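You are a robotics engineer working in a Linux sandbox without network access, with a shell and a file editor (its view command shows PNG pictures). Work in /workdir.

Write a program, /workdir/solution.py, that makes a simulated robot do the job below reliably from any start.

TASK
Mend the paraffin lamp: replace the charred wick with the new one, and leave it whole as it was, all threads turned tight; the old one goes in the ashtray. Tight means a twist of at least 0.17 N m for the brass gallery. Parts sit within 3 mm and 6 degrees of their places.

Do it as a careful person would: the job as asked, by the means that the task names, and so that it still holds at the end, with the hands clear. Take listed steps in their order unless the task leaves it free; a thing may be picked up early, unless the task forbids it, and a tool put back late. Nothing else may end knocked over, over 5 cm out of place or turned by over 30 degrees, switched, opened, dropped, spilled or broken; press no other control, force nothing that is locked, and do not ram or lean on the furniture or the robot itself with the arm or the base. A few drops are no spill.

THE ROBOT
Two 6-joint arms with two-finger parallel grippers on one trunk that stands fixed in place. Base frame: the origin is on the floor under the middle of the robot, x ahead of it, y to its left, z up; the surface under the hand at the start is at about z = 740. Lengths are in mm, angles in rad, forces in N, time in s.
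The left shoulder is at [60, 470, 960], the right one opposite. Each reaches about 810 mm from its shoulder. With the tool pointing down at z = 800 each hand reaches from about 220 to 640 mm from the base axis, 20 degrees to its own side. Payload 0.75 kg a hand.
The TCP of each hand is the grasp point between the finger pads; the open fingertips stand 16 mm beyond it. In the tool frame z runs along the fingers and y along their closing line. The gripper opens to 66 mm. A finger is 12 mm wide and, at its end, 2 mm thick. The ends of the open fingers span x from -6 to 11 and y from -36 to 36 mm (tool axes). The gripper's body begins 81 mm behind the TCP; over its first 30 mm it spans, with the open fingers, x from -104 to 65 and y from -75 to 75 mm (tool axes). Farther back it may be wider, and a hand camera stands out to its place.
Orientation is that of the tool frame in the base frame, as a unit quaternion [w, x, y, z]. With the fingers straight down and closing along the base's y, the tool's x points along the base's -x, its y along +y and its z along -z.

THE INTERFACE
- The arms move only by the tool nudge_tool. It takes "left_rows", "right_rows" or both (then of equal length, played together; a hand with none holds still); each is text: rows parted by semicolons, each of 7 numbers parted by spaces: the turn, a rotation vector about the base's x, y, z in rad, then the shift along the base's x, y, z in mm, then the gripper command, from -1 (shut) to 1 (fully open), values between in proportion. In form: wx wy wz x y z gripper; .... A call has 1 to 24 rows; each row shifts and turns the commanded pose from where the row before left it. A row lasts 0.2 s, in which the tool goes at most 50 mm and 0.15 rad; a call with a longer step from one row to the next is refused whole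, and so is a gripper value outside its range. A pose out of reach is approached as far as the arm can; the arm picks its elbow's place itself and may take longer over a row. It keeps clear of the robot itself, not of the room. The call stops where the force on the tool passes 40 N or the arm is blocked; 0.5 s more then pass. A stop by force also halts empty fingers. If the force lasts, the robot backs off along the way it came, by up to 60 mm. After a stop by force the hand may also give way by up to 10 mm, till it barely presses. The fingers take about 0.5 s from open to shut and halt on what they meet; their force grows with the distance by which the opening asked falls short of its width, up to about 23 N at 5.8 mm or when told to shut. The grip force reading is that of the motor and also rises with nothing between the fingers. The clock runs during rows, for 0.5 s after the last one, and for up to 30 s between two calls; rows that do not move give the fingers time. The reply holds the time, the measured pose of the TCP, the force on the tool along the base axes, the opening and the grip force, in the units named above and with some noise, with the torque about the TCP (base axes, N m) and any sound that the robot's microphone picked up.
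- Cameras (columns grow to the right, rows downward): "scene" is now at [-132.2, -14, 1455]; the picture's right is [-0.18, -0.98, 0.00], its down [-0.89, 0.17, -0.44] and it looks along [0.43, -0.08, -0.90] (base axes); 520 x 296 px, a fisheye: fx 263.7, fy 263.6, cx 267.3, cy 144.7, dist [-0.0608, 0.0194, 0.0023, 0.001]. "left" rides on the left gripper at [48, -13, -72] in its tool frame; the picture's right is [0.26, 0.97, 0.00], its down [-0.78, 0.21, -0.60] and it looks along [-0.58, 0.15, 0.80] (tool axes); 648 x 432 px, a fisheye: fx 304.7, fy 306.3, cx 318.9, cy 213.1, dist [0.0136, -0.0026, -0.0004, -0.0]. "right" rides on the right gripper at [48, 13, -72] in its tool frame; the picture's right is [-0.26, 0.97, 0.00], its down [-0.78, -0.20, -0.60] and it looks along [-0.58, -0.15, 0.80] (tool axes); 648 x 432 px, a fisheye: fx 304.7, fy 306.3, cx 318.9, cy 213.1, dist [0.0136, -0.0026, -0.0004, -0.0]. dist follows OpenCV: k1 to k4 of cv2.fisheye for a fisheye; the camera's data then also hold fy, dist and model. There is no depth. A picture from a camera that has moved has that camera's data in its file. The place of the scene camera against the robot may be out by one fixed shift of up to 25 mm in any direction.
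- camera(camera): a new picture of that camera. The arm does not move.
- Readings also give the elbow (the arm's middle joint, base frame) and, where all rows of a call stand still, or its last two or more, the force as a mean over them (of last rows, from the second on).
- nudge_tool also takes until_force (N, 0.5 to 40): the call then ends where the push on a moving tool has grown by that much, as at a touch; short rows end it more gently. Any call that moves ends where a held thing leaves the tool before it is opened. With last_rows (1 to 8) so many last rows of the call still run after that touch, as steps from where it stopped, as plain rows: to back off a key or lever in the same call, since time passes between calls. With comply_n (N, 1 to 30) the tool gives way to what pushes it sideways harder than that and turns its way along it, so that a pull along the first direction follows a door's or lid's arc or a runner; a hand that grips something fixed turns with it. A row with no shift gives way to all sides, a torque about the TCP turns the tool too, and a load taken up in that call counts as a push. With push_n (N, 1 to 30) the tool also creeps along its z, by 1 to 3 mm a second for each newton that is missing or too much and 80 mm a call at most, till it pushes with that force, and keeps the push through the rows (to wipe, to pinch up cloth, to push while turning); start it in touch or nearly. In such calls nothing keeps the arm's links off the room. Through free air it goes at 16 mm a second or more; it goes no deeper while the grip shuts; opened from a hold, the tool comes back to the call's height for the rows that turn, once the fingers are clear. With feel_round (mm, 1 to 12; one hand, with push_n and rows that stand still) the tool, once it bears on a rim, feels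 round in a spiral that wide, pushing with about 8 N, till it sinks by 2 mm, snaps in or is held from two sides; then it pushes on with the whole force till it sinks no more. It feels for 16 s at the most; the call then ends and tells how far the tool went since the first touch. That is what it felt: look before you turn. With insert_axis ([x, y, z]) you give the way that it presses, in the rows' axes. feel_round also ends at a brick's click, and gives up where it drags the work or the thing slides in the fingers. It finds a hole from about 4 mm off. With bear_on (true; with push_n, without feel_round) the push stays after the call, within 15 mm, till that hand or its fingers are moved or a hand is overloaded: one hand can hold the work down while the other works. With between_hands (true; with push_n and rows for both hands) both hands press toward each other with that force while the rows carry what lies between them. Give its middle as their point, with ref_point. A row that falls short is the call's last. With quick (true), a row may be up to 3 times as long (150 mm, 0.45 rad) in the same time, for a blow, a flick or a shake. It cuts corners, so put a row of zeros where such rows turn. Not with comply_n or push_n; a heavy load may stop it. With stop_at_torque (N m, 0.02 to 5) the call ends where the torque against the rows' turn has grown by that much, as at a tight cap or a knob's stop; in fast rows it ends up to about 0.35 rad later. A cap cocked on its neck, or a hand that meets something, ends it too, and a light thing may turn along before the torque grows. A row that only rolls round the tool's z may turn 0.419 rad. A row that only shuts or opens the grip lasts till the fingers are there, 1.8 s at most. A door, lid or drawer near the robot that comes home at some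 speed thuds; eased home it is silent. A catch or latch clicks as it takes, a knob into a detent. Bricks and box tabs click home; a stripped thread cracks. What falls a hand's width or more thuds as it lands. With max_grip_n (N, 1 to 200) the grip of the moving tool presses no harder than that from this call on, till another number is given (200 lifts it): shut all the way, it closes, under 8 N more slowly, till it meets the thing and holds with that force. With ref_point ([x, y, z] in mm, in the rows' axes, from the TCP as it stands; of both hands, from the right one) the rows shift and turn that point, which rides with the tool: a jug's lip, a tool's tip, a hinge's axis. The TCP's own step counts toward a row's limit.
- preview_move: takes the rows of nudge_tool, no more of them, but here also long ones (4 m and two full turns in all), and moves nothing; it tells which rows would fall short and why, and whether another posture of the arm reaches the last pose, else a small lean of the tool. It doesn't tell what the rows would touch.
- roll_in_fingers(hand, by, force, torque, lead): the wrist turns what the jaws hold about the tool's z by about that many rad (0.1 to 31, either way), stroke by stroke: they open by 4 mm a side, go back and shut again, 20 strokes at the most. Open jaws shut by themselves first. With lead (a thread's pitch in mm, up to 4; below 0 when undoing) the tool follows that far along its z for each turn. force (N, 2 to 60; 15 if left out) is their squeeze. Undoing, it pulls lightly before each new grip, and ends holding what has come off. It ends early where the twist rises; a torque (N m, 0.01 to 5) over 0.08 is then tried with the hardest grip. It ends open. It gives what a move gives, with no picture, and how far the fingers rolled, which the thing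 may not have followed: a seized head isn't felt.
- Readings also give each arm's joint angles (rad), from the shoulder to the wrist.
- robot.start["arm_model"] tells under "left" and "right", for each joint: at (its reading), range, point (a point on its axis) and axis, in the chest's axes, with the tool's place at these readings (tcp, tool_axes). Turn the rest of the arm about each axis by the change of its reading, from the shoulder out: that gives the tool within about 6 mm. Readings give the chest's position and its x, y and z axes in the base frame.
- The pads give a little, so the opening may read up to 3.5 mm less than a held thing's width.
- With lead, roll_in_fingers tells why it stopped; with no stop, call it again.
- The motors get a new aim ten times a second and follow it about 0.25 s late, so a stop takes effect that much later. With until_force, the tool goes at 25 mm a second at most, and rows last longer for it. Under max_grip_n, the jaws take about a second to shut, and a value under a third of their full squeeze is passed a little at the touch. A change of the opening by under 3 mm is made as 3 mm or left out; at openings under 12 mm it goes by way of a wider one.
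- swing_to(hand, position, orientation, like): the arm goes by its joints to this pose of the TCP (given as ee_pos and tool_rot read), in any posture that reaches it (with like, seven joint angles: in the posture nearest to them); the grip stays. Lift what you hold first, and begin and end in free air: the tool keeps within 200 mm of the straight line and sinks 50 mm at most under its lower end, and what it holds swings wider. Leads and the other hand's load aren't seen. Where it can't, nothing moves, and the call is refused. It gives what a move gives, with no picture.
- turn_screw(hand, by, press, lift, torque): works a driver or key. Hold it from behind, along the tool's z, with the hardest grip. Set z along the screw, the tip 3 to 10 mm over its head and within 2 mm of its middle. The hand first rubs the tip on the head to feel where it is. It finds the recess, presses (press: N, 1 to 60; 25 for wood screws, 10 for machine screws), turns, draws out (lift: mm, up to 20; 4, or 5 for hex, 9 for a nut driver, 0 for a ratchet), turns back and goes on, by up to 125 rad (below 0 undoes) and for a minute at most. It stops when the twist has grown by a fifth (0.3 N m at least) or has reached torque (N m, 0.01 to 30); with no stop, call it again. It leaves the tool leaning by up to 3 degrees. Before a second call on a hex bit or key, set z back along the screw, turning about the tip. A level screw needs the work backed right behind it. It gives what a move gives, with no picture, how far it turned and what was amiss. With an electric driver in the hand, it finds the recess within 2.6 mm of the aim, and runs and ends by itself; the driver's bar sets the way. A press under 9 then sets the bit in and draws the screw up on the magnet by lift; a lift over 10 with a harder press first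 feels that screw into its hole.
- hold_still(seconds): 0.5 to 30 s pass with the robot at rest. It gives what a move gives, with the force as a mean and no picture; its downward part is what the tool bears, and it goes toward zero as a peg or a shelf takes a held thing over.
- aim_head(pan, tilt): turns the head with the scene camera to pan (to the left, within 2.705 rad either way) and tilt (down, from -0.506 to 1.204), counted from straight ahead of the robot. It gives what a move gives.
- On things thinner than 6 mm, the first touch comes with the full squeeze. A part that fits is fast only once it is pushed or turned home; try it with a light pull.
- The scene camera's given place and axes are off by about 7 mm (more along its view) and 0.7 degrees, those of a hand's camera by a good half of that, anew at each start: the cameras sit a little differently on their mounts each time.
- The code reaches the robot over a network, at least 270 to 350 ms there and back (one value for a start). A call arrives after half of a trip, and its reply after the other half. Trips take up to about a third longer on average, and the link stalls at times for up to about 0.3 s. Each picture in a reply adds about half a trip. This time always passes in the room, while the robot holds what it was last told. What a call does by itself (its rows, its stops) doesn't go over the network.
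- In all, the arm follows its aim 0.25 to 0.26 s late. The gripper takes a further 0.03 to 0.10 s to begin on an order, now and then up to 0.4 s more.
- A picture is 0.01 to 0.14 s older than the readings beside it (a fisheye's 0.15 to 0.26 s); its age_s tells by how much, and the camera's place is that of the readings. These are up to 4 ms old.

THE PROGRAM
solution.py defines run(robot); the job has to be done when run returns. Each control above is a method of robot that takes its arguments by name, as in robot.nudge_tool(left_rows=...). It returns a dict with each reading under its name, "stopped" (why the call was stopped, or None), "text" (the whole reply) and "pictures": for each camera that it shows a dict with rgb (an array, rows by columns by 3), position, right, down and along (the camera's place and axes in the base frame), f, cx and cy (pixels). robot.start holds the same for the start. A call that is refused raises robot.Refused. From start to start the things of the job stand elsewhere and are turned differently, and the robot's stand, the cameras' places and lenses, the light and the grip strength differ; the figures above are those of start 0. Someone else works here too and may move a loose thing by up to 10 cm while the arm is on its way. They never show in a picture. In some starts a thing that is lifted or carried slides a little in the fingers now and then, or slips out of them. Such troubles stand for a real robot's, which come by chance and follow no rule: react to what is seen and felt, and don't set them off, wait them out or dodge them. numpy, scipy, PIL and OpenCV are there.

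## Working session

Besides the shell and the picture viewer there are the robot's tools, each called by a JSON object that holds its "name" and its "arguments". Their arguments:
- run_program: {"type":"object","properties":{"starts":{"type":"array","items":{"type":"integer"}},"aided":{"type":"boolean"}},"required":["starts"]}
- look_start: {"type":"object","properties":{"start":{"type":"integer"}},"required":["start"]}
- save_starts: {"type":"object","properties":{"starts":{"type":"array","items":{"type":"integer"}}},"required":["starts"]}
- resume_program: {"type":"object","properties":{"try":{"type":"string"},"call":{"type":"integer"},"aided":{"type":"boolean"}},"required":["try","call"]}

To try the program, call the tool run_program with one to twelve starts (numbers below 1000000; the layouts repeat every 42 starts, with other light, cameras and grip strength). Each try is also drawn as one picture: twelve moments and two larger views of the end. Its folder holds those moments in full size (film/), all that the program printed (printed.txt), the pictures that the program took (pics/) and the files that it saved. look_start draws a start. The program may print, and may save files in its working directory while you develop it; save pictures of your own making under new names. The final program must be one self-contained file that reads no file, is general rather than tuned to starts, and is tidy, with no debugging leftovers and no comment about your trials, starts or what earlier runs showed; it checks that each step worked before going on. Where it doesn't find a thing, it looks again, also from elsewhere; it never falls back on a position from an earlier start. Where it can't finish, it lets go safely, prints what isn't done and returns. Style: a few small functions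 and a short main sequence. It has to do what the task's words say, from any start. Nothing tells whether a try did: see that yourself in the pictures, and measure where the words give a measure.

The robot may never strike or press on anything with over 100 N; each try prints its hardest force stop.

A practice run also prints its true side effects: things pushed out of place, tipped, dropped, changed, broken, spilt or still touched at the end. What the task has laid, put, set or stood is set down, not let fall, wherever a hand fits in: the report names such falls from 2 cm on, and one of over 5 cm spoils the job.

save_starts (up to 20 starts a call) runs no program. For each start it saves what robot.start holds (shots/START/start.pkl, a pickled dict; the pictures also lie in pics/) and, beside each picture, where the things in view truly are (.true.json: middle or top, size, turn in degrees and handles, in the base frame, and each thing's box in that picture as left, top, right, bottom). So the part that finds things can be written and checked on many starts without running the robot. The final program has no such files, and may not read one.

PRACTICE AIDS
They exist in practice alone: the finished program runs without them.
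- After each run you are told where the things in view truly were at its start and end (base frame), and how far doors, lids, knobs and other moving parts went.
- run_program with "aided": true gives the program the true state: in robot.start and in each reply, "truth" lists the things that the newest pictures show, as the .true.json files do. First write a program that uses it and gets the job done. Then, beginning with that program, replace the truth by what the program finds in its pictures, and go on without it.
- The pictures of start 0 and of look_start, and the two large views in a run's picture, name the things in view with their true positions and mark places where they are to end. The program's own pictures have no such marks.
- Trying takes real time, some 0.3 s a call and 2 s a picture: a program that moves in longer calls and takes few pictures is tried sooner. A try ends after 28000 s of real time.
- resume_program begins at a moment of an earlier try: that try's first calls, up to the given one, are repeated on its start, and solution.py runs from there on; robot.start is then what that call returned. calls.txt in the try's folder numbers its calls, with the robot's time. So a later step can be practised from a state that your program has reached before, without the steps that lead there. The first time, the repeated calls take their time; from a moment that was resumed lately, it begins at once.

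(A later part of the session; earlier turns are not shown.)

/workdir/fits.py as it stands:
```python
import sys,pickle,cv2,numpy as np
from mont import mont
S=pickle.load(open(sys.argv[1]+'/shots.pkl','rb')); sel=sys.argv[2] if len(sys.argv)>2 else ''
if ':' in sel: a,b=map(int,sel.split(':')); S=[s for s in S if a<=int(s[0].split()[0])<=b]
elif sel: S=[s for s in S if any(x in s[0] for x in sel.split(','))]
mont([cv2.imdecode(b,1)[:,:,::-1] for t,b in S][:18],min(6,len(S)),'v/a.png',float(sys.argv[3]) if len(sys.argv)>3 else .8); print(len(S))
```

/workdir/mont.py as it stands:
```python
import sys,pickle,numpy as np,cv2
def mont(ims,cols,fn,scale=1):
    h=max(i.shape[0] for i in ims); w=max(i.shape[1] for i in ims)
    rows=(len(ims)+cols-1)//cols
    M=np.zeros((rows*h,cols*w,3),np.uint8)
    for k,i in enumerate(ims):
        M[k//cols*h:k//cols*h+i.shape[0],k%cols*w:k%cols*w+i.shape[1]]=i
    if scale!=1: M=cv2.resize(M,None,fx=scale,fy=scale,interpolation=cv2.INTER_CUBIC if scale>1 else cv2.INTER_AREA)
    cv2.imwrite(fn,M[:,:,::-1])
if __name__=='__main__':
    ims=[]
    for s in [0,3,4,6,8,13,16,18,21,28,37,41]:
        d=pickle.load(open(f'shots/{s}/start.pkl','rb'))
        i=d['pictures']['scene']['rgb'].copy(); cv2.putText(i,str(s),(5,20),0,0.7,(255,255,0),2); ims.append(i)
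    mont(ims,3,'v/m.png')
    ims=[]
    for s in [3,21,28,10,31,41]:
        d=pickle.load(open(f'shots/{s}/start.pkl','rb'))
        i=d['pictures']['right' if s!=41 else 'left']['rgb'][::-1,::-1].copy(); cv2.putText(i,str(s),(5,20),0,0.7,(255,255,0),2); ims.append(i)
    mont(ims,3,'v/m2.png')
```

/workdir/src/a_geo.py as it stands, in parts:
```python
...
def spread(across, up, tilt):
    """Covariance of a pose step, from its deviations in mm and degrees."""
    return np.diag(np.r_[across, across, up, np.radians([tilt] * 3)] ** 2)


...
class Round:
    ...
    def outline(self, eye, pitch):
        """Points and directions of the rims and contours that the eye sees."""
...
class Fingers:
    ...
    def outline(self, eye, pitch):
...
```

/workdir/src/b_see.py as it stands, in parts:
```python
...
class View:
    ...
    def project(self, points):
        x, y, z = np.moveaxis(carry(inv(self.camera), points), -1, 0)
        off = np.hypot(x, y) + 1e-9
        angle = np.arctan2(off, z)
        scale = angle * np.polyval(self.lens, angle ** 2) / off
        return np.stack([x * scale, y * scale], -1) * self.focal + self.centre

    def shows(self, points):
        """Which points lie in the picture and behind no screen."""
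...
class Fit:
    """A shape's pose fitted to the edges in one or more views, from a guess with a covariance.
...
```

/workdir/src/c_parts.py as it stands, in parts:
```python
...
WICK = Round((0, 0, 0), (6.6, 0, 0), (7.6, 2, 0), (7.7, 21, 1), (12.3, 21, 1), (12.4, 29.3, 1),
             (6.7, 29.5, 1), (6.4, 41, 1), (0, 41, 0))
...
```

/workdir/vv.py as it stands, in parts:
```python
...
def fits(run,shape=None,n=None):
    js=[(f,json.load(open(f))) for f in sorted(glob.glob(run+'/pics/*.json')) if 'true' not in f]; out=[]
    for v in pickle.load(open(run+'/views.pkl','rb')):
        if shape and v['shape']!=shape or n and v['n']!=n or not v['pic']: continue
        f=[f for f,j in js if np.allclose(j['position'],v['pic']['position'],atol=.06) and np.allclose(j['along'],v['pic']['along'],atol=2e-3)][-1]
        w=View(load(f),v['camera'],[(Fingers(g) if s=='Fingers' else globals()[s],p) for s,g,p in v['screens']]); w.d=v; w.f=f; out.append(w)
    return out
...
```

```bash
cd /workdir && awk '/step 8/{exit} {print}' runs/028_start46/trace.txt | grep -v 'lower \[' | cut -c1-170 | head -150; python fits.py runs/028_start46 180:212
```

```text
      [181] truth wick [542.0, 190.0, 761.0] yaw -168.0 tilt 74 foot 742.0
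      [181] truth glass chimney [541.0, 414.0, 804.0] yaw -52.0 tilt 0 foot 749.0
      [181] truth opal shade [381.0, 402.0, 779.0] yaw -57.0 tilt 0 foot 749.0
      [181] truth brass gallery [375.0, 263.0, 767.0] yaw 56.0 tilt 0 foot 749.0
      [181] truth lamp font [469.0, 80.0, 795.0] yaw -90.0 tilt 0 foot 749.0
      [181] truth ashtray [386.0, -157.0, 758.0] yaw -5.0 tilt 0 foot 749.0
      [181] truth cruet board [525.0, 80.0, 464.0] yaw -90.0 tilt 0 foot 442.0
== [182] t=323 step 7 attempt new wick
   [186] travel foot [560.6 101.8 806.2] z [ 12.4  -7.3 -55.5] j6 0.082 w 42.0 F [7.0, -5.2, -2.8] T [0.17, 0.1, 0.01]
      [187] truth burner cone [526.0, 242.0, 762.0] yaw -73.0 tilt 0 foot 749.0
   [187] fit WICK at [567.7 102.7 752.6] d=[7.5 1.1 4.2] tilt 0.0 sup 0.02/0.02 n 179 (0.2s)
   [187] fit WICK at [653.2   4.3 748.6] d=[ 93.  -97.2   0.2] tilt 0.2 sup 0.19/0.18 n 69 (0.3s)
   [188] travel foot [509.7 138.8 918.2] z [ -0.3  -0.1 -57.3] j6 -0.031 w 42.0 F [7.9, -5.5, -2.2] T [0.04, -0.01, 0.08]
      [189] truth charred wick [381.0, -142.0, 773.0] yaw -109.0 tilt 0 foot 753.0
   [189] fit WICK at [462.   48.6 748.8] d=[-98.3 -53.   -0.2] tilt 0.1 sup 0.39/0.35 n 86 (0.4s)
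   [190] travel foot [393.2  31.7 932.6] z [  0.8  -1.  -57.3] j6 -0.047 w 42.0 F [-3.5, 3.1, -0.8] T [-0.12, -0.03, 0.03]
   [191] fit WICK at [527.2 173.8 748.5] d=[ 92.6 194.7  -0. ] tilt 0.0 sup 0.32/0.28 n 74 (0.4s)
   [192] travel foot [339.3  -7.6 918.5] z [  0.   -0.2 -57.3] j6 -0.037 w 42.0 F [-4.8, 8.7, -0.4] T [-0.04, 0.04, -0.01]
   [193] fit WICK at [ 375.5 -144.8  748.7] d=[-59.1  26.1   0.1] tilt 0.2 sup 0.68/0.30 n 49 (0.4s)
   [194] travel foot [385.7 175.8 920.7] z [ -0.3   0.1 -57.3] j6 -0.038 w 42.0 F [2.8, -0.5, 0.0] T [-0.1, -0.01, -0.04]
   [195] fit WICK at [375.3 254.3 748.7] d=[-59.3 125.1   0.1] tilt 0.1 sup 0.34/0.33 n 83 (0.4s)
   [196] travel foot [368.7 351.3 919.7] z [  0.2  -0.2 -57.3] j6 -0.031 w 42.0 F [0.5, 0.6, -2.8] T [-0.11, -0.12, 0.0]
   [197] fit WICK at [514.5 247.4 747.5] d=[ 79.9 -81.7  -1.1] tilt 0.1 sup 0.42/0.41 n 41 (0.4s)
   [198] travel foot [505.9 143.5 916.5] z [ -0.1  -0.1 -57.3] j6 -0.038 w 42.0 F [-15.5, 10.1, -2.5] T [0.0, -0.03, -0.04]
   [199] fit WICK at [697.8 -46.4 755.2] d=[ 117.6 -148.    -0.7] tilt 76.2 sup 0.36/0.31 n 57 (6.9s)
   [200] travel foot [395.2  31.6 916. ] z [  0.1   0.1 -57.3] j6 -0.038 w 42.0 F [6.5, -7.5, 2.2] T [-0.01, 0.07, -0.08]
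   [201] fit WICK at [539.7 104.  755.7] d=[ 85.2 124.9   0.2] tilt 76.1 sup 0.32/0.30 n 83 (7.1s)
   [202] travel foot [335.7  -6.8 917.4] z [ -0.3   0.4 -57.3] j6 -0.040 w 42.0 F [-6.9, 11.7, -3.5] T [-0.07, 0.06, 0.04]
   [203] fit WICK at [ 529.6 -251.3  755.1] d=[ 75.1 -80.5  -0.3] tilt 77.1 sup 0.40/0.34 n 52 (6.2s)
   [204] travel foot [388.7 175.2 921.5] z [  0.   -0.2 -57.3] j6 -0.044 w 42.0 F [3.0, -2.2, -1.1] T [-0.18, -0.05, -0.12]
   [205] fit WICK at [510.8  41.6 755.8] d=[ 56.3 -87.6   0.3] tilt 76.2 sup 0.35/0.33 n 67 (7.1s)
   [206] travel foot [370.7 351.1 924.5] z [  0.6  -0.1 -57.3] j6 -0.031 w 42.0 F [5.0, -1.7, -1.0] T [-0.09, -0.11, -0.01]
   [207] fit WICK at [515.4 259.7 755.6] d=[ 61.  -69.4   0.1] tilt 75.6 sup 0.41/0.35 n 40 (7.1s)
the new wick isn't to be found
   [209] MISHAP t=409
   [212] travel foot [506.2 143.3 913.9] z [ -0.1  -0.1 -57.3] j6 -0.038 w 42.0 F [-7.3, 5.1, -1.3] T [-0.03, -0.09, -0.07]
   [213] fit WICK at [506.  225.8 749.2] d=[-54.2 124.2   0.2] tilt 0.2 sup 0.38/0.34 n 91 (0.5s)
   [214] travel foot [392.6  32.4 917.5] z [ -0.2   0.3 -57.3] j6 -0.035 w 42.0 F [-5.9, 8.6, -2.4] T [-0.09, -0.13, -0.03]
   [215] fit WICK at [519.5 174.7 748.5] d=[ 84.9 195.6  -0.1] tilt 0.1 sup 0.32/0.29 n 79 (0.5s)
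   [216] travel foot [337.7  -9.5 916.9] z [  0.2  -0.2 -57.3] j6 -0.035 w 42.0 F [1.8, -3.6, 0.3] T [0.0, 0.09, -0.11]
   [217] fit WICK at [ 375.8 -144.9  748.7] d=[-58.8  26.    0.1] tilt 0.2 sup 0.62/0.28 n 57 (0.4s)
   [218] travel foot [388.4 176.9 918.4] z [ -0.4   0.4 -57.3] j6 -0.045 w 42.0 F [5.1, -3.5, -1.4] T [-0.1, -0.02, -0.12]
   [219] fit WICK at [494.4  71.7 748.4] d=[ 59.8 -57.4  -0.1] tilt 0.1 sup 0.34/0.31 n 77 (0.5s)
   [220] travel foot [369.3 351.6 925.9] z [  0.8  -0.2 -57.3] j6 -0.028 w 42.0 F [3.3, -1.1, -0.5] T [-0.01, -0.1, 0.03]
   [221] fit WICK at [357.6 266.  749. ] d=[-77.  -63.1   0.5] tilt 0.1 sup 0.41/0.39 n 86 (0.4s)
   [222] travel foot [504.8 141.1 919.8] z [  0.3  -0.3 -57.3] j6 -0.033 w 42.0 F [0.0, -0.2, 4.3] T [0.05, 0.11, 0.02]
   [223] fit WICK at [777.5  55.3 756.5] d=[197.4 -46.2   0.6] tilt 75.2 sup 0.44/0.40 n 58 (7.3s)
   [224] travel foot [394.   35.  911.4] z [ -0.6   0.6 -57.3] j6 -0.044 w 42.0 F [-2.5, 2.9, -1.0] T [-0.15, -0.02, 0.05]
   [225] fit WICK at [511.8  73.2 755.4] d=[57.3 94.1 -0. ] tilt 76.3 sup 0.32/0.30 n 48 (7.4s)
   [226] travel foot [337.4 -11.1 919.3] z [  0.2  -0.2 -57.3] j6 -0.037 w 42.0 F [-1.1, 1.6, -0.3] T [-0.14, -0.04, -0.04]
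   [227] fit WICK at [ 533.9 -300.6  755.3] d=[  79.5 -129.7   -0.2] tilt 76.2 sup 0.41/0.37 n 55 (6.7s)
   [228] travel foot [387.3 179.  918.9] z [ -0.4   0.4 -57.3] j6 -0.044 w 42.0 F [6.1, -4.3, -0.3] T [-0.15, -0.07, -0.09]
   [229] fit WICK at [506.2  35.8 755.6] d=[ 51.7 -93.3   0.1] tilt 76.8 sup 0.36/0.36 n 67 (6.9s)
   [230] travel foot [368.6 350.  923.6] z [  0.5  -0.2 -57.3] j6 -0.024 w 42.0 F [3.3, -1.3, -2.1] T [-0.12, -0.1, -0.04]
   [231] fit WICK at [510.2 257.6 755.4] d=[ 55.7 -71.5  -0.1] tilt 76.1 sup 0.37/0.36 n 43 (6.0s)
the new wick isn't to be found
   [233] MISHAP t=485
   [236] travel foot [506.1 143.3 913.3] z [ -0.    0.2 -57.3] j6 -0.044 w 42.0 F [-10.7, 9.6, -3.5] T [-0.03, -0.14, -0.14]
   [237] fit WICK at [521.7 239.5 748.8] d=[-38.5 137.9  -0.2] tilt 0.1 sup 0.33/0.33 n 88 (0.4s)
   [238] travel foot [393.8  33.4 916.5] z [ -0.3   0.1 -57.3] j6 -0.033 w 42.0 F [-6.0, 7.0, -3.0] T [-0.14, 0.01, 0.02]
   [239] fit WICK at [524.5 171.  748.5] d=[ 89.9 191.9  -0.1] tilt 0.1 sup 0.30/0.27 n 79 (0.4s)
   [240] travel foot [337.4  -9.8 921.7] z [  0.1  -0.3 -57.3] j6 -0.040 w 42.0 F [-4.4, 9.2, -1.1] T [0.09, -0.07, -0.08]
   [241] fit WICK at [ 375.1 -145.7  748.2] d=[-59.5  25.2  -0.4] tilt 0.3 sup 0.62/0.29 n 58 (0.4s)
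   [242] travel foot [385.8 174.4 917.6] z [ -0.2   0.3 -57.3] j6 -0.033 w 42.0 F [-0.1, -1.5, -1.8] T [-0.16, -0.06, 0.04]
   [243] fit WICK at [374.1 252.  748.5] d=[-60.5 122.9  -0. ] tilt 0.1 sup 0.31/0.29 n 84 (0.4s)
   [244] travel foot [372.1 353.  925.7] z [  0.7  -0.1 -57.3] j6 -0.037 w 42.0 F [3.2, -1.2, -0.2] T [-0.06, -0.03, 0.01]
   [245] fit WICK at [357.1 266.2 748.4] d=[-77.5 -62.9  -0.2] tilt 0.1 sup 0.43/0.32 n 86 (0.4s)
   [246] travel foot [504.4 143.3 915.4] z [ -0.1   0.1 -57.3] j6 -0.037 w 42.0 F [-14.3, 10.4, -3.0] T [-0.04, -0.1, -0.01]
   [247] fit WICK at [777.7  53.5 756.2] d=[197.5 -48.1   0.4] tilt 74.0 sup 0.45/0.35 n 58 (6.0s)
   [248] travel foot [395.6  32.9 914.6] z [ -0.2  -0.  -57.3] j6 -0.038 w 42.0 F [-1.6, 2.3, -0.7] T [-0.11, 0.0, -0.05]
   [249] fit WICK at [539.3 103.2 755.9] d=[ 84.8 124.1   0.4] tilt 75.1 sup 0.32/0.29 n 83 (5.1s)
   [250] travel foot [339.4  -9.3 918.1] z [  0.2  -0.1 -57.3] j6 -0.038 w 42.0 F [4.1, -9.8, 2.6] T [0.16, -0.02, 0.08]
   [251] fit WICK at [ 546.  -281.5  754.9] d=[  91.6 -110.6   -0.6] tilt 77.7 sup 0.35/0.34 n 51 (4.7s)
   [252] travel foot [384.  177.  919.1] z [ -0.6   0.3 -57.3] j6 -0.042 w 42.0 F [1.5, -0.4, -1.2] T [-0.16, -0.03, -0.02]
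   [253] fit WICK at [527.4  -2.8 755.5] d=[  72.9 -131.9    0.1] tilt 74.1 sup 0.35/0.34 n 71 (5.2s)
   [254] travel foot [370.1 352.  923.4] z [  0.4  -0.1 -57.3] j6 -0.037 w 42.0 F [2.9, -0.1, -2.2] T [-0.13, -0.12, -0.06]
   [255] fit WICK at [515.  259.4 755.5] d=[ 60.5 -69.8   0.1] tilt 76.0 sup 0.38/0.36 n 40 (4.9s)
the new wick isn't to be found
   [257] MISHAP t=552
   [260] travel foot [507.9 142.3 913.6] z [ -0.2   0.  -57.3] j6 -0.042 w 42.0 F [-1.9, 1.4, -0.6] T [-0.07, -0.09, -0.08]
   [261] fit WICK at [462.5  46.2 749. ] d=[-97.7 -55.4  -0. ] tilt 0.1 sup 0.40/0.36 n 85 (0.3s)
   [262] travel foot [391.   34.4 918.9] z [  0.1   0.1 -57.3] j6 -0.028 w 42.0 F [-9.0, 11.2, -3.9] T [-0.15, -0.05, 0.02]
   [263] fit WICK at [ 346.7 -108.7  748.8] d=[-87.9 -87.9   0.2] tilt 0.1 sup 0.33/0.31 n 43 (0.3s)
   [264] travel foot [340.5  -8.6 920.2] z [ -0.1  -0.3 -57.3] j6 -0.042 w 42.0 F [-7.5, 14.4, -3.0] T [-0.11, -0.13, -0.03]
   [265] fit WICK at [ 375.5 -144.4  748.6] d=[-59.1  26.5  -0. ] tilt 0.1 sup 0.64/0.28 n 48 (0.3s)
   [266] travel foot [386.2 173.5 917.1] z [  0.1   0.1 -57.3] j6 -0.037 w 42.0 F [6.4, -6.8, -0.6] T [-0.03, -0.06, -0.03]
   [267] fit WICK at [497.2  71.1 748.7] d=[ 62.6 -58.    0.1] tilt 0.0 sup 0.33/0.32 n 79 (0.4s)
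   [268] travel foot [370.2 352.  926.9] z [  0.6  -0.4 -57.3] j6 -0.031 w 42.0 F [3.7, -2.0, 0.9] T [-0.01, 0.06, 0.11]
   [269] fit WICK at [357.4 266.2 748.7] d=[-77.2 -62.9   0.1] tilt 0.2 sup 0.38/0.37 n 86 (0.3s)
   [270] travel foot [503.6 143.6 913.8] z [ -0.3   0.6 -57.3] j6 -0.037 w 42.0 F [-15.5, 11.1, -2.5] T [0.1, 0.03, -0.07]
   [271] fit WICK at [699.6 -41.9 755.7] d=[ 119.5 -143.5   -0.1] tilt 77.0 sup 0.31/0.30 n 57 (5.2s)
   [272] travel foot [397.2  33.5 916.3] z [ -0.   -0.2 -57.3] j6 -0.042 w 42.0 F [4.3, -4.6, 1.6] T [0.06, 0.17, -0.09]
   [273] fit WICK at [389.9 104.  755.4] d=[-64.5 124.9  -0.1] tilt 76.2 sup 0.35/0.32 n 100 (5.2s)
   [274] travel foot [337.7  -7.2 919.9] z [ -0.1   0.3 -57.3] j6 -0.040 w 42.0 F [-5.5, 10.7, -2.8] T [-0.12, -0.1, 0.02]
   [275] fit WICK at [ 534.7 -288.9  754.8] d=[  80.2 -118.    -0.6] tilt 77.7 sup 0.40/0.39 n 57 (4.8s)
   [276] travel foot [384.6 172.6 916.6] z [ -0.1   0.  -57.3] j6 -0.033 w 42.0 F [5.0, -4.2, -2.6] T [-0.05, -0.14, -0.03]
   [277] fit WICK at [508.   38.  755.4] d=[ 53.5 -91.2  -0.1] tilt 76.8 sup 0.38/0.34 n 67 (5.1s)
   [278] travel foot [368.6 353.6 923.2] z [  0.4  -0.  -57.3] j6 -0.031 w 42.0 F [0.2, 0.5, -2.9] T [-0.04, -0.14, -0.04]
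   [279] fit WICK at [541.2 234.5 755.1] d=[ 86.7 -94.6  -0.3] tilt 75.9 sup 0.39/0.38 n 40 (5.1s)
the new wick isn't to be found
   [281] MISHAP t=619
   [284] travel foot [505.2 142.9 912. ] z [ -0.6   0.3 -57.3] j6 -0.044 w 42.0 F [-3.3, 1.5, -0.8] T [0.12, 0.06, -0.05]
   [285] fit WICK at [505.5 226.3 749. ] d=[-54.8 124.7  -0. ] tilt 0.1 sup 0.36/0.34 n 91 (0.3s)
   [286] travel foot [395.   34.6 920.2] z [ -0.1  -0.2 -57.3] j6 -0.037 w 42.0 F [-8.9, 11.4, -2.4] T [-0.07, -0.1, 0.08]
   [287] fit WICK at [525.2 174.1 748.7] d=[ 90.6 195.    0.1] tilt 0.0 sup 0.28/0.27 n 79 (0.3s)
   [288] travel foot [340.4  -9.4 918. ] z [ -0.   -0.1 -57.3] j6 -0.037 w 42.0 F [-8.1, 13.5, -3.1] T [-0.12, -0.07, 0.06]
   [289] fit WICK at [ 375.8 -145.7  748.3] d=[-58.8  25.2  -0.3] tilt 0.3 sup 0.65/0.28 n 45 (0.3s)
   [290] travel foot [384.8 173.5 919.2] z [  0.1   0.1 -57.3] j6 -0.037 w 42.0 F [8.4, -6.8, -0.2] T [0.06, 0.14, -0.05]
   [291] fit WICK at [497.1  71.5 748.5] d=[ 62.6 -57.6  -0. ] tilt 0.1 sup 0.37/0.32 n 79 (0.3s)
   [292] travel foot [369.7 350.  924.3] z [  0.4  -0.4 -57.3] j6 -0.031 w 42.0 F [5.4, -3.2, 0.9] T [0.01, 0.14, 0.1]
   [293] fit WICK at [357.2 265.2 748.3] d=[-77.4 -63.9  -0.3] tilt 0.1 sup 0.42/0.36 n 86 (0.3s)
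   [294] travel foot [504.6 145.  913.6] z [ -0.1   0.4 -57.3] j6 -0.044 w 42.0 F [-13.0, 9.6, -2.9] T [-0.06, -0.12, -0.05]
   [295] fit WICK at [530.5 208.8 755.3] d=[-49.6 107.2  -0.6] tilt 75.2 sup 0.74/0.33 n 104 (7.1s)
   [296] travel foot [500.8 208.1 840.5] z [ -0.2  -0.1 -57.3] j6 -0.031 w 42.0 F [-3.9, 2.3, -1.0] T [-0.07, 0.05, -0.02]
   [297] fit WICK at [532.  209.2 755.9] d=[-23.4  19.5   0. ] tilt 74.5 sup 0.73/0.45 n 133 (0.5s)
   [297] recover foot [500.8 208.1 840.5] z [ -0.2  -0.1 -57.3] j6 -0.031 w 42.0 F [-3.9, 2.3, -1.0] T [-0.07, 0.05, -0.02]
   [298] travel foot [538.2 181.5 792.9] z [ -0.8  -1.2 -57.3] j6 -0.812 w 42.0 F [-6.1, 4.8, -0.1] T [-0.07, 0.04, -0.06]
   [299] fit WICK at [531.4 209.  755.9] d=[-0.7 -0.2 -0.1] tilt 74.6 sup 0.66/0.00 n 195 (0.2s)
   [299] fit WICK at [531.4 209.  755.9] d=[-0.7 -0.2 -0. ] tilt 74.6 sup 0.66/0.00 n 195 (0.9s)
   [299] travel foot [538.2 181.5 792.9] z [ -0.8  -1.2 -57.3] j6 -0.812 w 42.0 F [-6.1, 4.8, -0.1] T [-0.07, 0.04, -0.06]
   [307] lower -> -0.1 foot [538.9 180.9 758.7] z [ -0.8  -1.6 -57.3] j6 -0.813 w 42.0 F [-9.2, 5.9, 2.1] T [-0.02, -0.12, 0.0]
   [307] straddle foot [538.9 180.9 758.7] z [ -0.8  -1.6 -57.3] j6 -0.813 w 42.0 F [-9.2, 5.9, 2.1] T [-0.02, -0.12, 0.0]
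      [308] truth wick [542.0, 190.0, 761.0] yaw -168.0 tilt 75 foot 741.0
   [308] shut_on foot [539.9 180.8 758.1] z [ -0.5  -1.6 -57.3] j6 -0.812 w 23.2 F [6.8, -4.4, 3.2] T [0.15, 0.23, -0.03]
      [309] truth wick [540.0, 191.0, 784.0] yaw -168.0 tilt 75 foot 764.0
the left hand can't get at [465.  83. 853.]
      [310] truth wick [378.0, 39.0, 907.0] yaw -83.0 tilt 77 foot 888.0
      [311] truth wick [347.0, 3.0, 793.0] yaw -63.0 tilt 76 foot 774.0
      [312] truth wick [342.0, -1.0, 784.0] yaw -63.0 tilt 77 foot 765.0
   [312] travel foot [321.5  -9.7 777.2] z [ -1.1  -0.3 -57.3] j6 1.497 w 23.2 F [-3.1, 4.3, -1.5] T [-0.13, -0.04, 0.02]
   [313] fit WICK at [319.7 -10.2 778.5] d=[-1.8 -0.5  1.3] tilt 77.5 sup 0.70/0.00 n 240 (0.2s)
   [313] sight_load foot [319.7 -10.2 778.5] z [ -1.1  -0.3 -57.3] j6 1.497 w 23.2 F [-3.1, 4.3, -1.5] T [-0.13, -0.04, 0.02]
      hold [33.4  0.5 16.9] [-55.7  -0.9 -13.5] change [-1.7  0.5 -1.4] 1.6
   [313] travel foot [319.7 -10.2 778.5] z [ -1.1  -0.3 -57.3] j6 1.497 w 23.2 F [-3.1, 4.3, -1.5] T [-0.13, -0.04, 0.02]
      [314] truth wick [346.0, -4.0, 783.0] yaw -63.0 tilt 77 foot 764.0
      [315] truth wick [344.0, -2.0, 774.0] yaw -63.0 tilt 77 foot 755.0
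      [316] truth wick [344.0, -2.0, 767.0] yaw -63.0 tilt 77 foot 748.0
      [317] truth wick [344.0, -1.0, 763.0] yaw -63.0 tilt 77 foot 744.0
      [318] truth wick [344.0, -2.0, 763.0] yaw -63.0 tilt 77 foot 744.0
      [319] truth wick [344.0, -2.0, 761.0] yaw -63.0 tilt 77 foot 742.0
      [321] truth lamp font [470.0, 80.0, 795.0] yaw -90.0 tilt 0 foot 749.0
      [323] truth wick [345.0, -3.0, 761.0] yaw -63.0 tilt 77 foot 742.0
   [323] lower -> -0.4 foot [323.7 -11.3 755.5] z [ -0.1  -1.  -57.3] j6 1.499 w 23.2 F [3.2, -4.2, 4.3] T [0.16, 0.26, -0.04]
      [324] truth wick [344.0, -3.0, 761.0] yaw -63.0 tilt 74 foot 741.0
   [326] fit WICK at [322.3 -11.6 754.8] d=[-1.4 -0.3 -0.7] tilt 75.3 sup 0.70/0.00 n 201 (0.1s)
   [326] fit WICK at [322.4 -11.5 754.6] d=[-1.3 -0.1 -1. ] tilt 74.8 sup 0.72/0.64 n 201 (0.7s)
   [326] park foot [348.8   3.7 791.1] z [ -0.5  -0.5 -57.3] j6 1.499 w 42.1 F [4.7, -5.0, -1.5] T [0.14, 0.08, -0.04]
   [331] travel foot [347.6   1.3 791.3] z [-18.1  -9.3 -53.5] j6 -1.845 w 42.1 F [3.9, -4.5, -2.7] T [-0.18, -0.04, 0.06]
   [332] fit WICK at [322.5 -12.9 755.3] d=[ 0.1 -1.4  0.7] tilt 75.1 sup 0.60/0.00 n 182 (0.1s)
   [332] fit WICK at [322.7 -12.5 754.6] d=[ 0.3 -1.   0. ] tilt 73.5 sup 0.71/0.00 n 176 (0.7s)
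12
```

View /workdir/v/a.png

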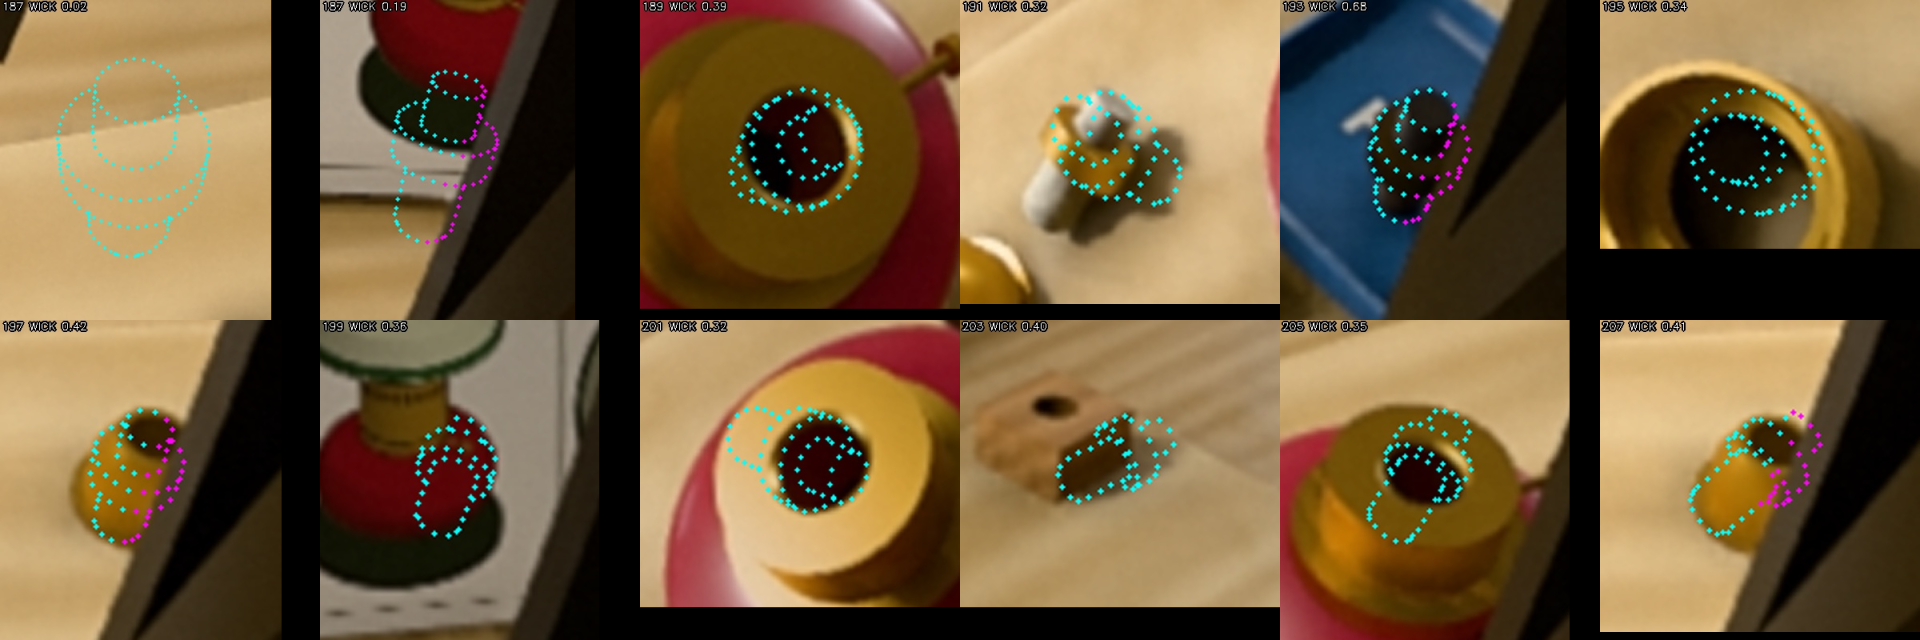

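```bash
cd /workdir && cat > t31.py <<'P'
from vv import *
run='runs/028_start46'; ims=[]
T=fits(run,'WICK',297)[0].d['place']
for n in (199,201,205,207,223,295):
    w=fits(run,'WICK',n)[0]; im=w.rgb.astype(np.uint8).copy()
    P,_=w.outline(WICK,T,3); v=w.shows(P); U=w.project(P)
    c=U.mean(0).astype(int); cv2.circle(im,tuple(c),35,(0,255,255),1)
    f=Fit([w],WICK,T,spread(3,2,4)); print(n,v.mean(),f.support,f.count,f.sure)
    ims.append(im[::-1,::-1])
mont(ims,3,'v/a.png',1)
P
python t31.py; awk '/step 7/,/step 8/' runs/028_start46/trace.txt | awk '/\[331\]/,0' | cut -c1-170
```

```text
199 1.0 0.6951750962742995 105 True
201 1.0 0.7540324097122272 82 True
205 0.0 0.0 40 False
207 0.0 0.0 40 False
223 1.0 0.7666453722028662 105 True
295 1.0 0.7261768620779653 104 True
   [331] travel foot [347.6   1.3 791.3] z [-18.1  -9.3 -53.5] j6 -1.845 w 42.1 F [3.9, -4.5, -2.7] T [-0.18, -0.04, 0.06]
   [332] fit WICK at [322.5 -12.9 755.3] d=[ 0.1 -1.4  0.7] tilt 75.1 sup 0.60/0.00 n 182 (0.1s)
   [332] fit WICK at [322.7 -12.5 754.6] d=[ 0.3 -1.   0. ] tilt 73.5 sup 0.71/0.00 n 176 (0.7s)
   [332] travel foot [347.6   1.3 791.3] z [-18.1  -9.3 -53.5] j6 -1.845 w 42.1 F [3.9, -4.5, -2.7] T [-0.18, -0.04, 0.06]
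      [333] lower [-0.3  0.8 27.3] 0.0 [4.4, -6.6, 0.4]
      [334] lower [ 1.6  0.1 23.5] 0.0 [-1.1, 0.9, 3.0]
      [335] lower [ 1.6  0.4 15.3] 0.0 [0.5, -1.4, 2.9]
      [336] lower [0.9 0.1 6.9] 0.0 [1.1, -0.6, 3.2]
      [337] lower [-0.9  2.   1.1] 0.0 [-2.7, 3.2, 4.5]
      [338] lower [-1.   2.1 -1.7] 0.0 [-3.4, 4.8, 4.1]
   [339] lower -> -1.7 foot [345.    2.5 758. ] z [-18.6  -9.8 -53.3] j6 -1.878 w 42.1 F [-1.6, 1.5, 0.0] T [0.15, 0.04, 0.03]
   [339] straddle foot [345.    2.5 758. ] z [-18.6  -9.8 -53.3] j6 -1.878 w 42.1 F [-1.6, 1.5, 0.0] T [0.15, 0.04, 0.03]
      [340] truth wick [344.0, -2.0, 761.0] yaw -63.0 tilt 76 foot 741.0
   [340] shut_on foot [345.7   1.7 758.5] z [-18.4  -9.9 -53.3] j6 -1.880 w 23.0 F [-0.4, 0.0, 0.5] T [0.03, 0.13, 0.12]
      [341] truth wick [345.0, -2.0, 785.0] yaw -63.0 tilt 75 foot 765.0
      [342] truth wick [473.0, 78.0, 900.0] yaw -64.0 tilt 0 foot 879.0
      [343] truth wick [473.0, 79.0, 882.0] yaw -64.0 tilt 0 foot 862.0
      [344] truth wick [470.0, 85.0, 874.0] yaw -62.0 tilt 1 foot 853.0
   [344] travel foot [463.7  84.8 851.8] z [ 33.3  33.3 -32.7] j6 -1.278 w 23.0 F [-7.3, 13.1, 0.1] T [-0.02, -0.05, -0.09]
   [345] fit WICK at [464.9  85.3 853.9] d=[1.2 0.6 2.1] tilt 1.5 sup 0.73/0.00 n 167 (0.1s)
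   [345] sight_load foot [464.9  85.3 853.9] z [ 33.3  33.3 -32.7] j6 -1.278 w 23.0 F [-7.3, 13.1, 0.1] T [-0.02, -0.05, -0.09]
      hold [-19.5   0.4  27.8] [ 46.2  -0.8 -33.8] change [-1.2  0.4  2.1] 1.4
   [345] fit FONT at [463.6  81.4 751.2] d=[-1.  -1.1  2. ] tilt 0.5 sup 0.73/0.64 n 200 (0.3s)
      [346] truth wick [470.0, 82.0, 874.0] yaw -62.0 tilt 1 foot 853.0
      [346] lower [ 1.7  1.9 30.1] 0.0 [0.9, 0.7, 2.6]
      [347] truth wick [470.0, 81.0, 871.0] yaw -62.0 tilt 1 foot 850.0
      [347] lower [ 1.4  0.3 27.5] 0.0 [-0.3, 1.2, 2.2]
      [348] truth wick [468.0, 81.0, 868.0] yaw -62.0 tilt 1 foot 847.0
      [348] lower [-0.1  0.  24.4] 0.0 [1.9, -2.3, 3.5]
      [349] truth wick [468.0, 81.0, 860.0] yaw -62.0 tilt 1 foot 840.0
      [349] lower [-0.7  0.5 17.5] 0.0 [-3.3, 5.8, 3.4]
      [350] truth wick [469.0, 80.0, 856.0] yaw -62.0 tilt 1 foot 835.0
      [350] lower [ 0.  -0.5 13.2] 0.0 [0.0, -0.4, 3.9]
      [351] truth wick [469.0, 80.0, 850.0] yaw -62.0 tilt 1 foot 829.0
      [351] lower [ 0.3 -0.8  7.1] 0.0 [-0.4, 0.3, 2.8]
      [352] truth wick [469.0, 81.0, 846.0] yaw -62.0 tilt 1 foot 825.0
      [352] lower [0.2 0.2 2.4] 0.0 [1.1, -1.2, 2.6]
      [353] truth wick [469.0, 81.0, 845.0] yaw -62.0 tilt 1 foot 824.0
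      [353] truth lamp font [469.0, 80.0, 795.0] yaw -90.0 tilt 0 foot 749.0
      [353] lower [0.2 0.3 1.8] 1.3 [-0.4, 2.3, 4.4]
      [354] truth wick [469.0, 81.0, 844.0] yaw -62.0 tilt 1 foot 823.0
      [354] lower [0.3 0.2 0.6] 0.0 [-0.2, 3.3, 4.1]
      [355] truth wick [469.0, 81.0, 842.0] yaw -62.0 tilt 1 foot 821.0
      [355] lower [-0.   0.2 -2. ] 0.0 [-0.2, 1.6, 4.6]
      [356] truth wick [469.0, 81.0, 841.0] yaw -62.0 tilt 1 foot 820.0
      [356] lower [ 0.3  0.2 -2.2] 1.5 [-0.7, 2.0, 5.2]
      [357] lower [ 0.4  0.1 -2.2] 3.3 [-0.7, 3.4, 4.8]
      [358] lower [ 0.8  0.1 -1.9] 5.4 [1.6, -2.0, 6.3]
   [360] lower -> -1.9 foot [463.6  81.  819.6] z [ 33.2  32.4 -33.6] j6 -1.216 w 23.0 F [2.8, -4.5, 3.7] T [0.19, 0.1, 0.05]
      [361] truth wick [469.0, 81.0, 840.0] yaw -62.0 tilt 0 foot 820.0
   [363] fit WICK at [463.6  81.1 820.8] d=[-0.  -0.3 -1.4] tilt 0.1 sup 0.70/0.61 n 156 (0.1s)
   [363] fit WICK at [463.6  81.1 820.7] d=[-0.  -0.3 -1.4] tilt 0.1 sup 0.70/0.57 n 156 (0.6s)
   [363] put_on foot [464.9  82.3 878.8] z [ 32.7  32.6 -33.9] j6 -1.297 w 42.0 F [7.7, -14.6, -2.2] T [0.09, 0.2, 0.04]
== [363] t=757 step 8 attempt cone
```

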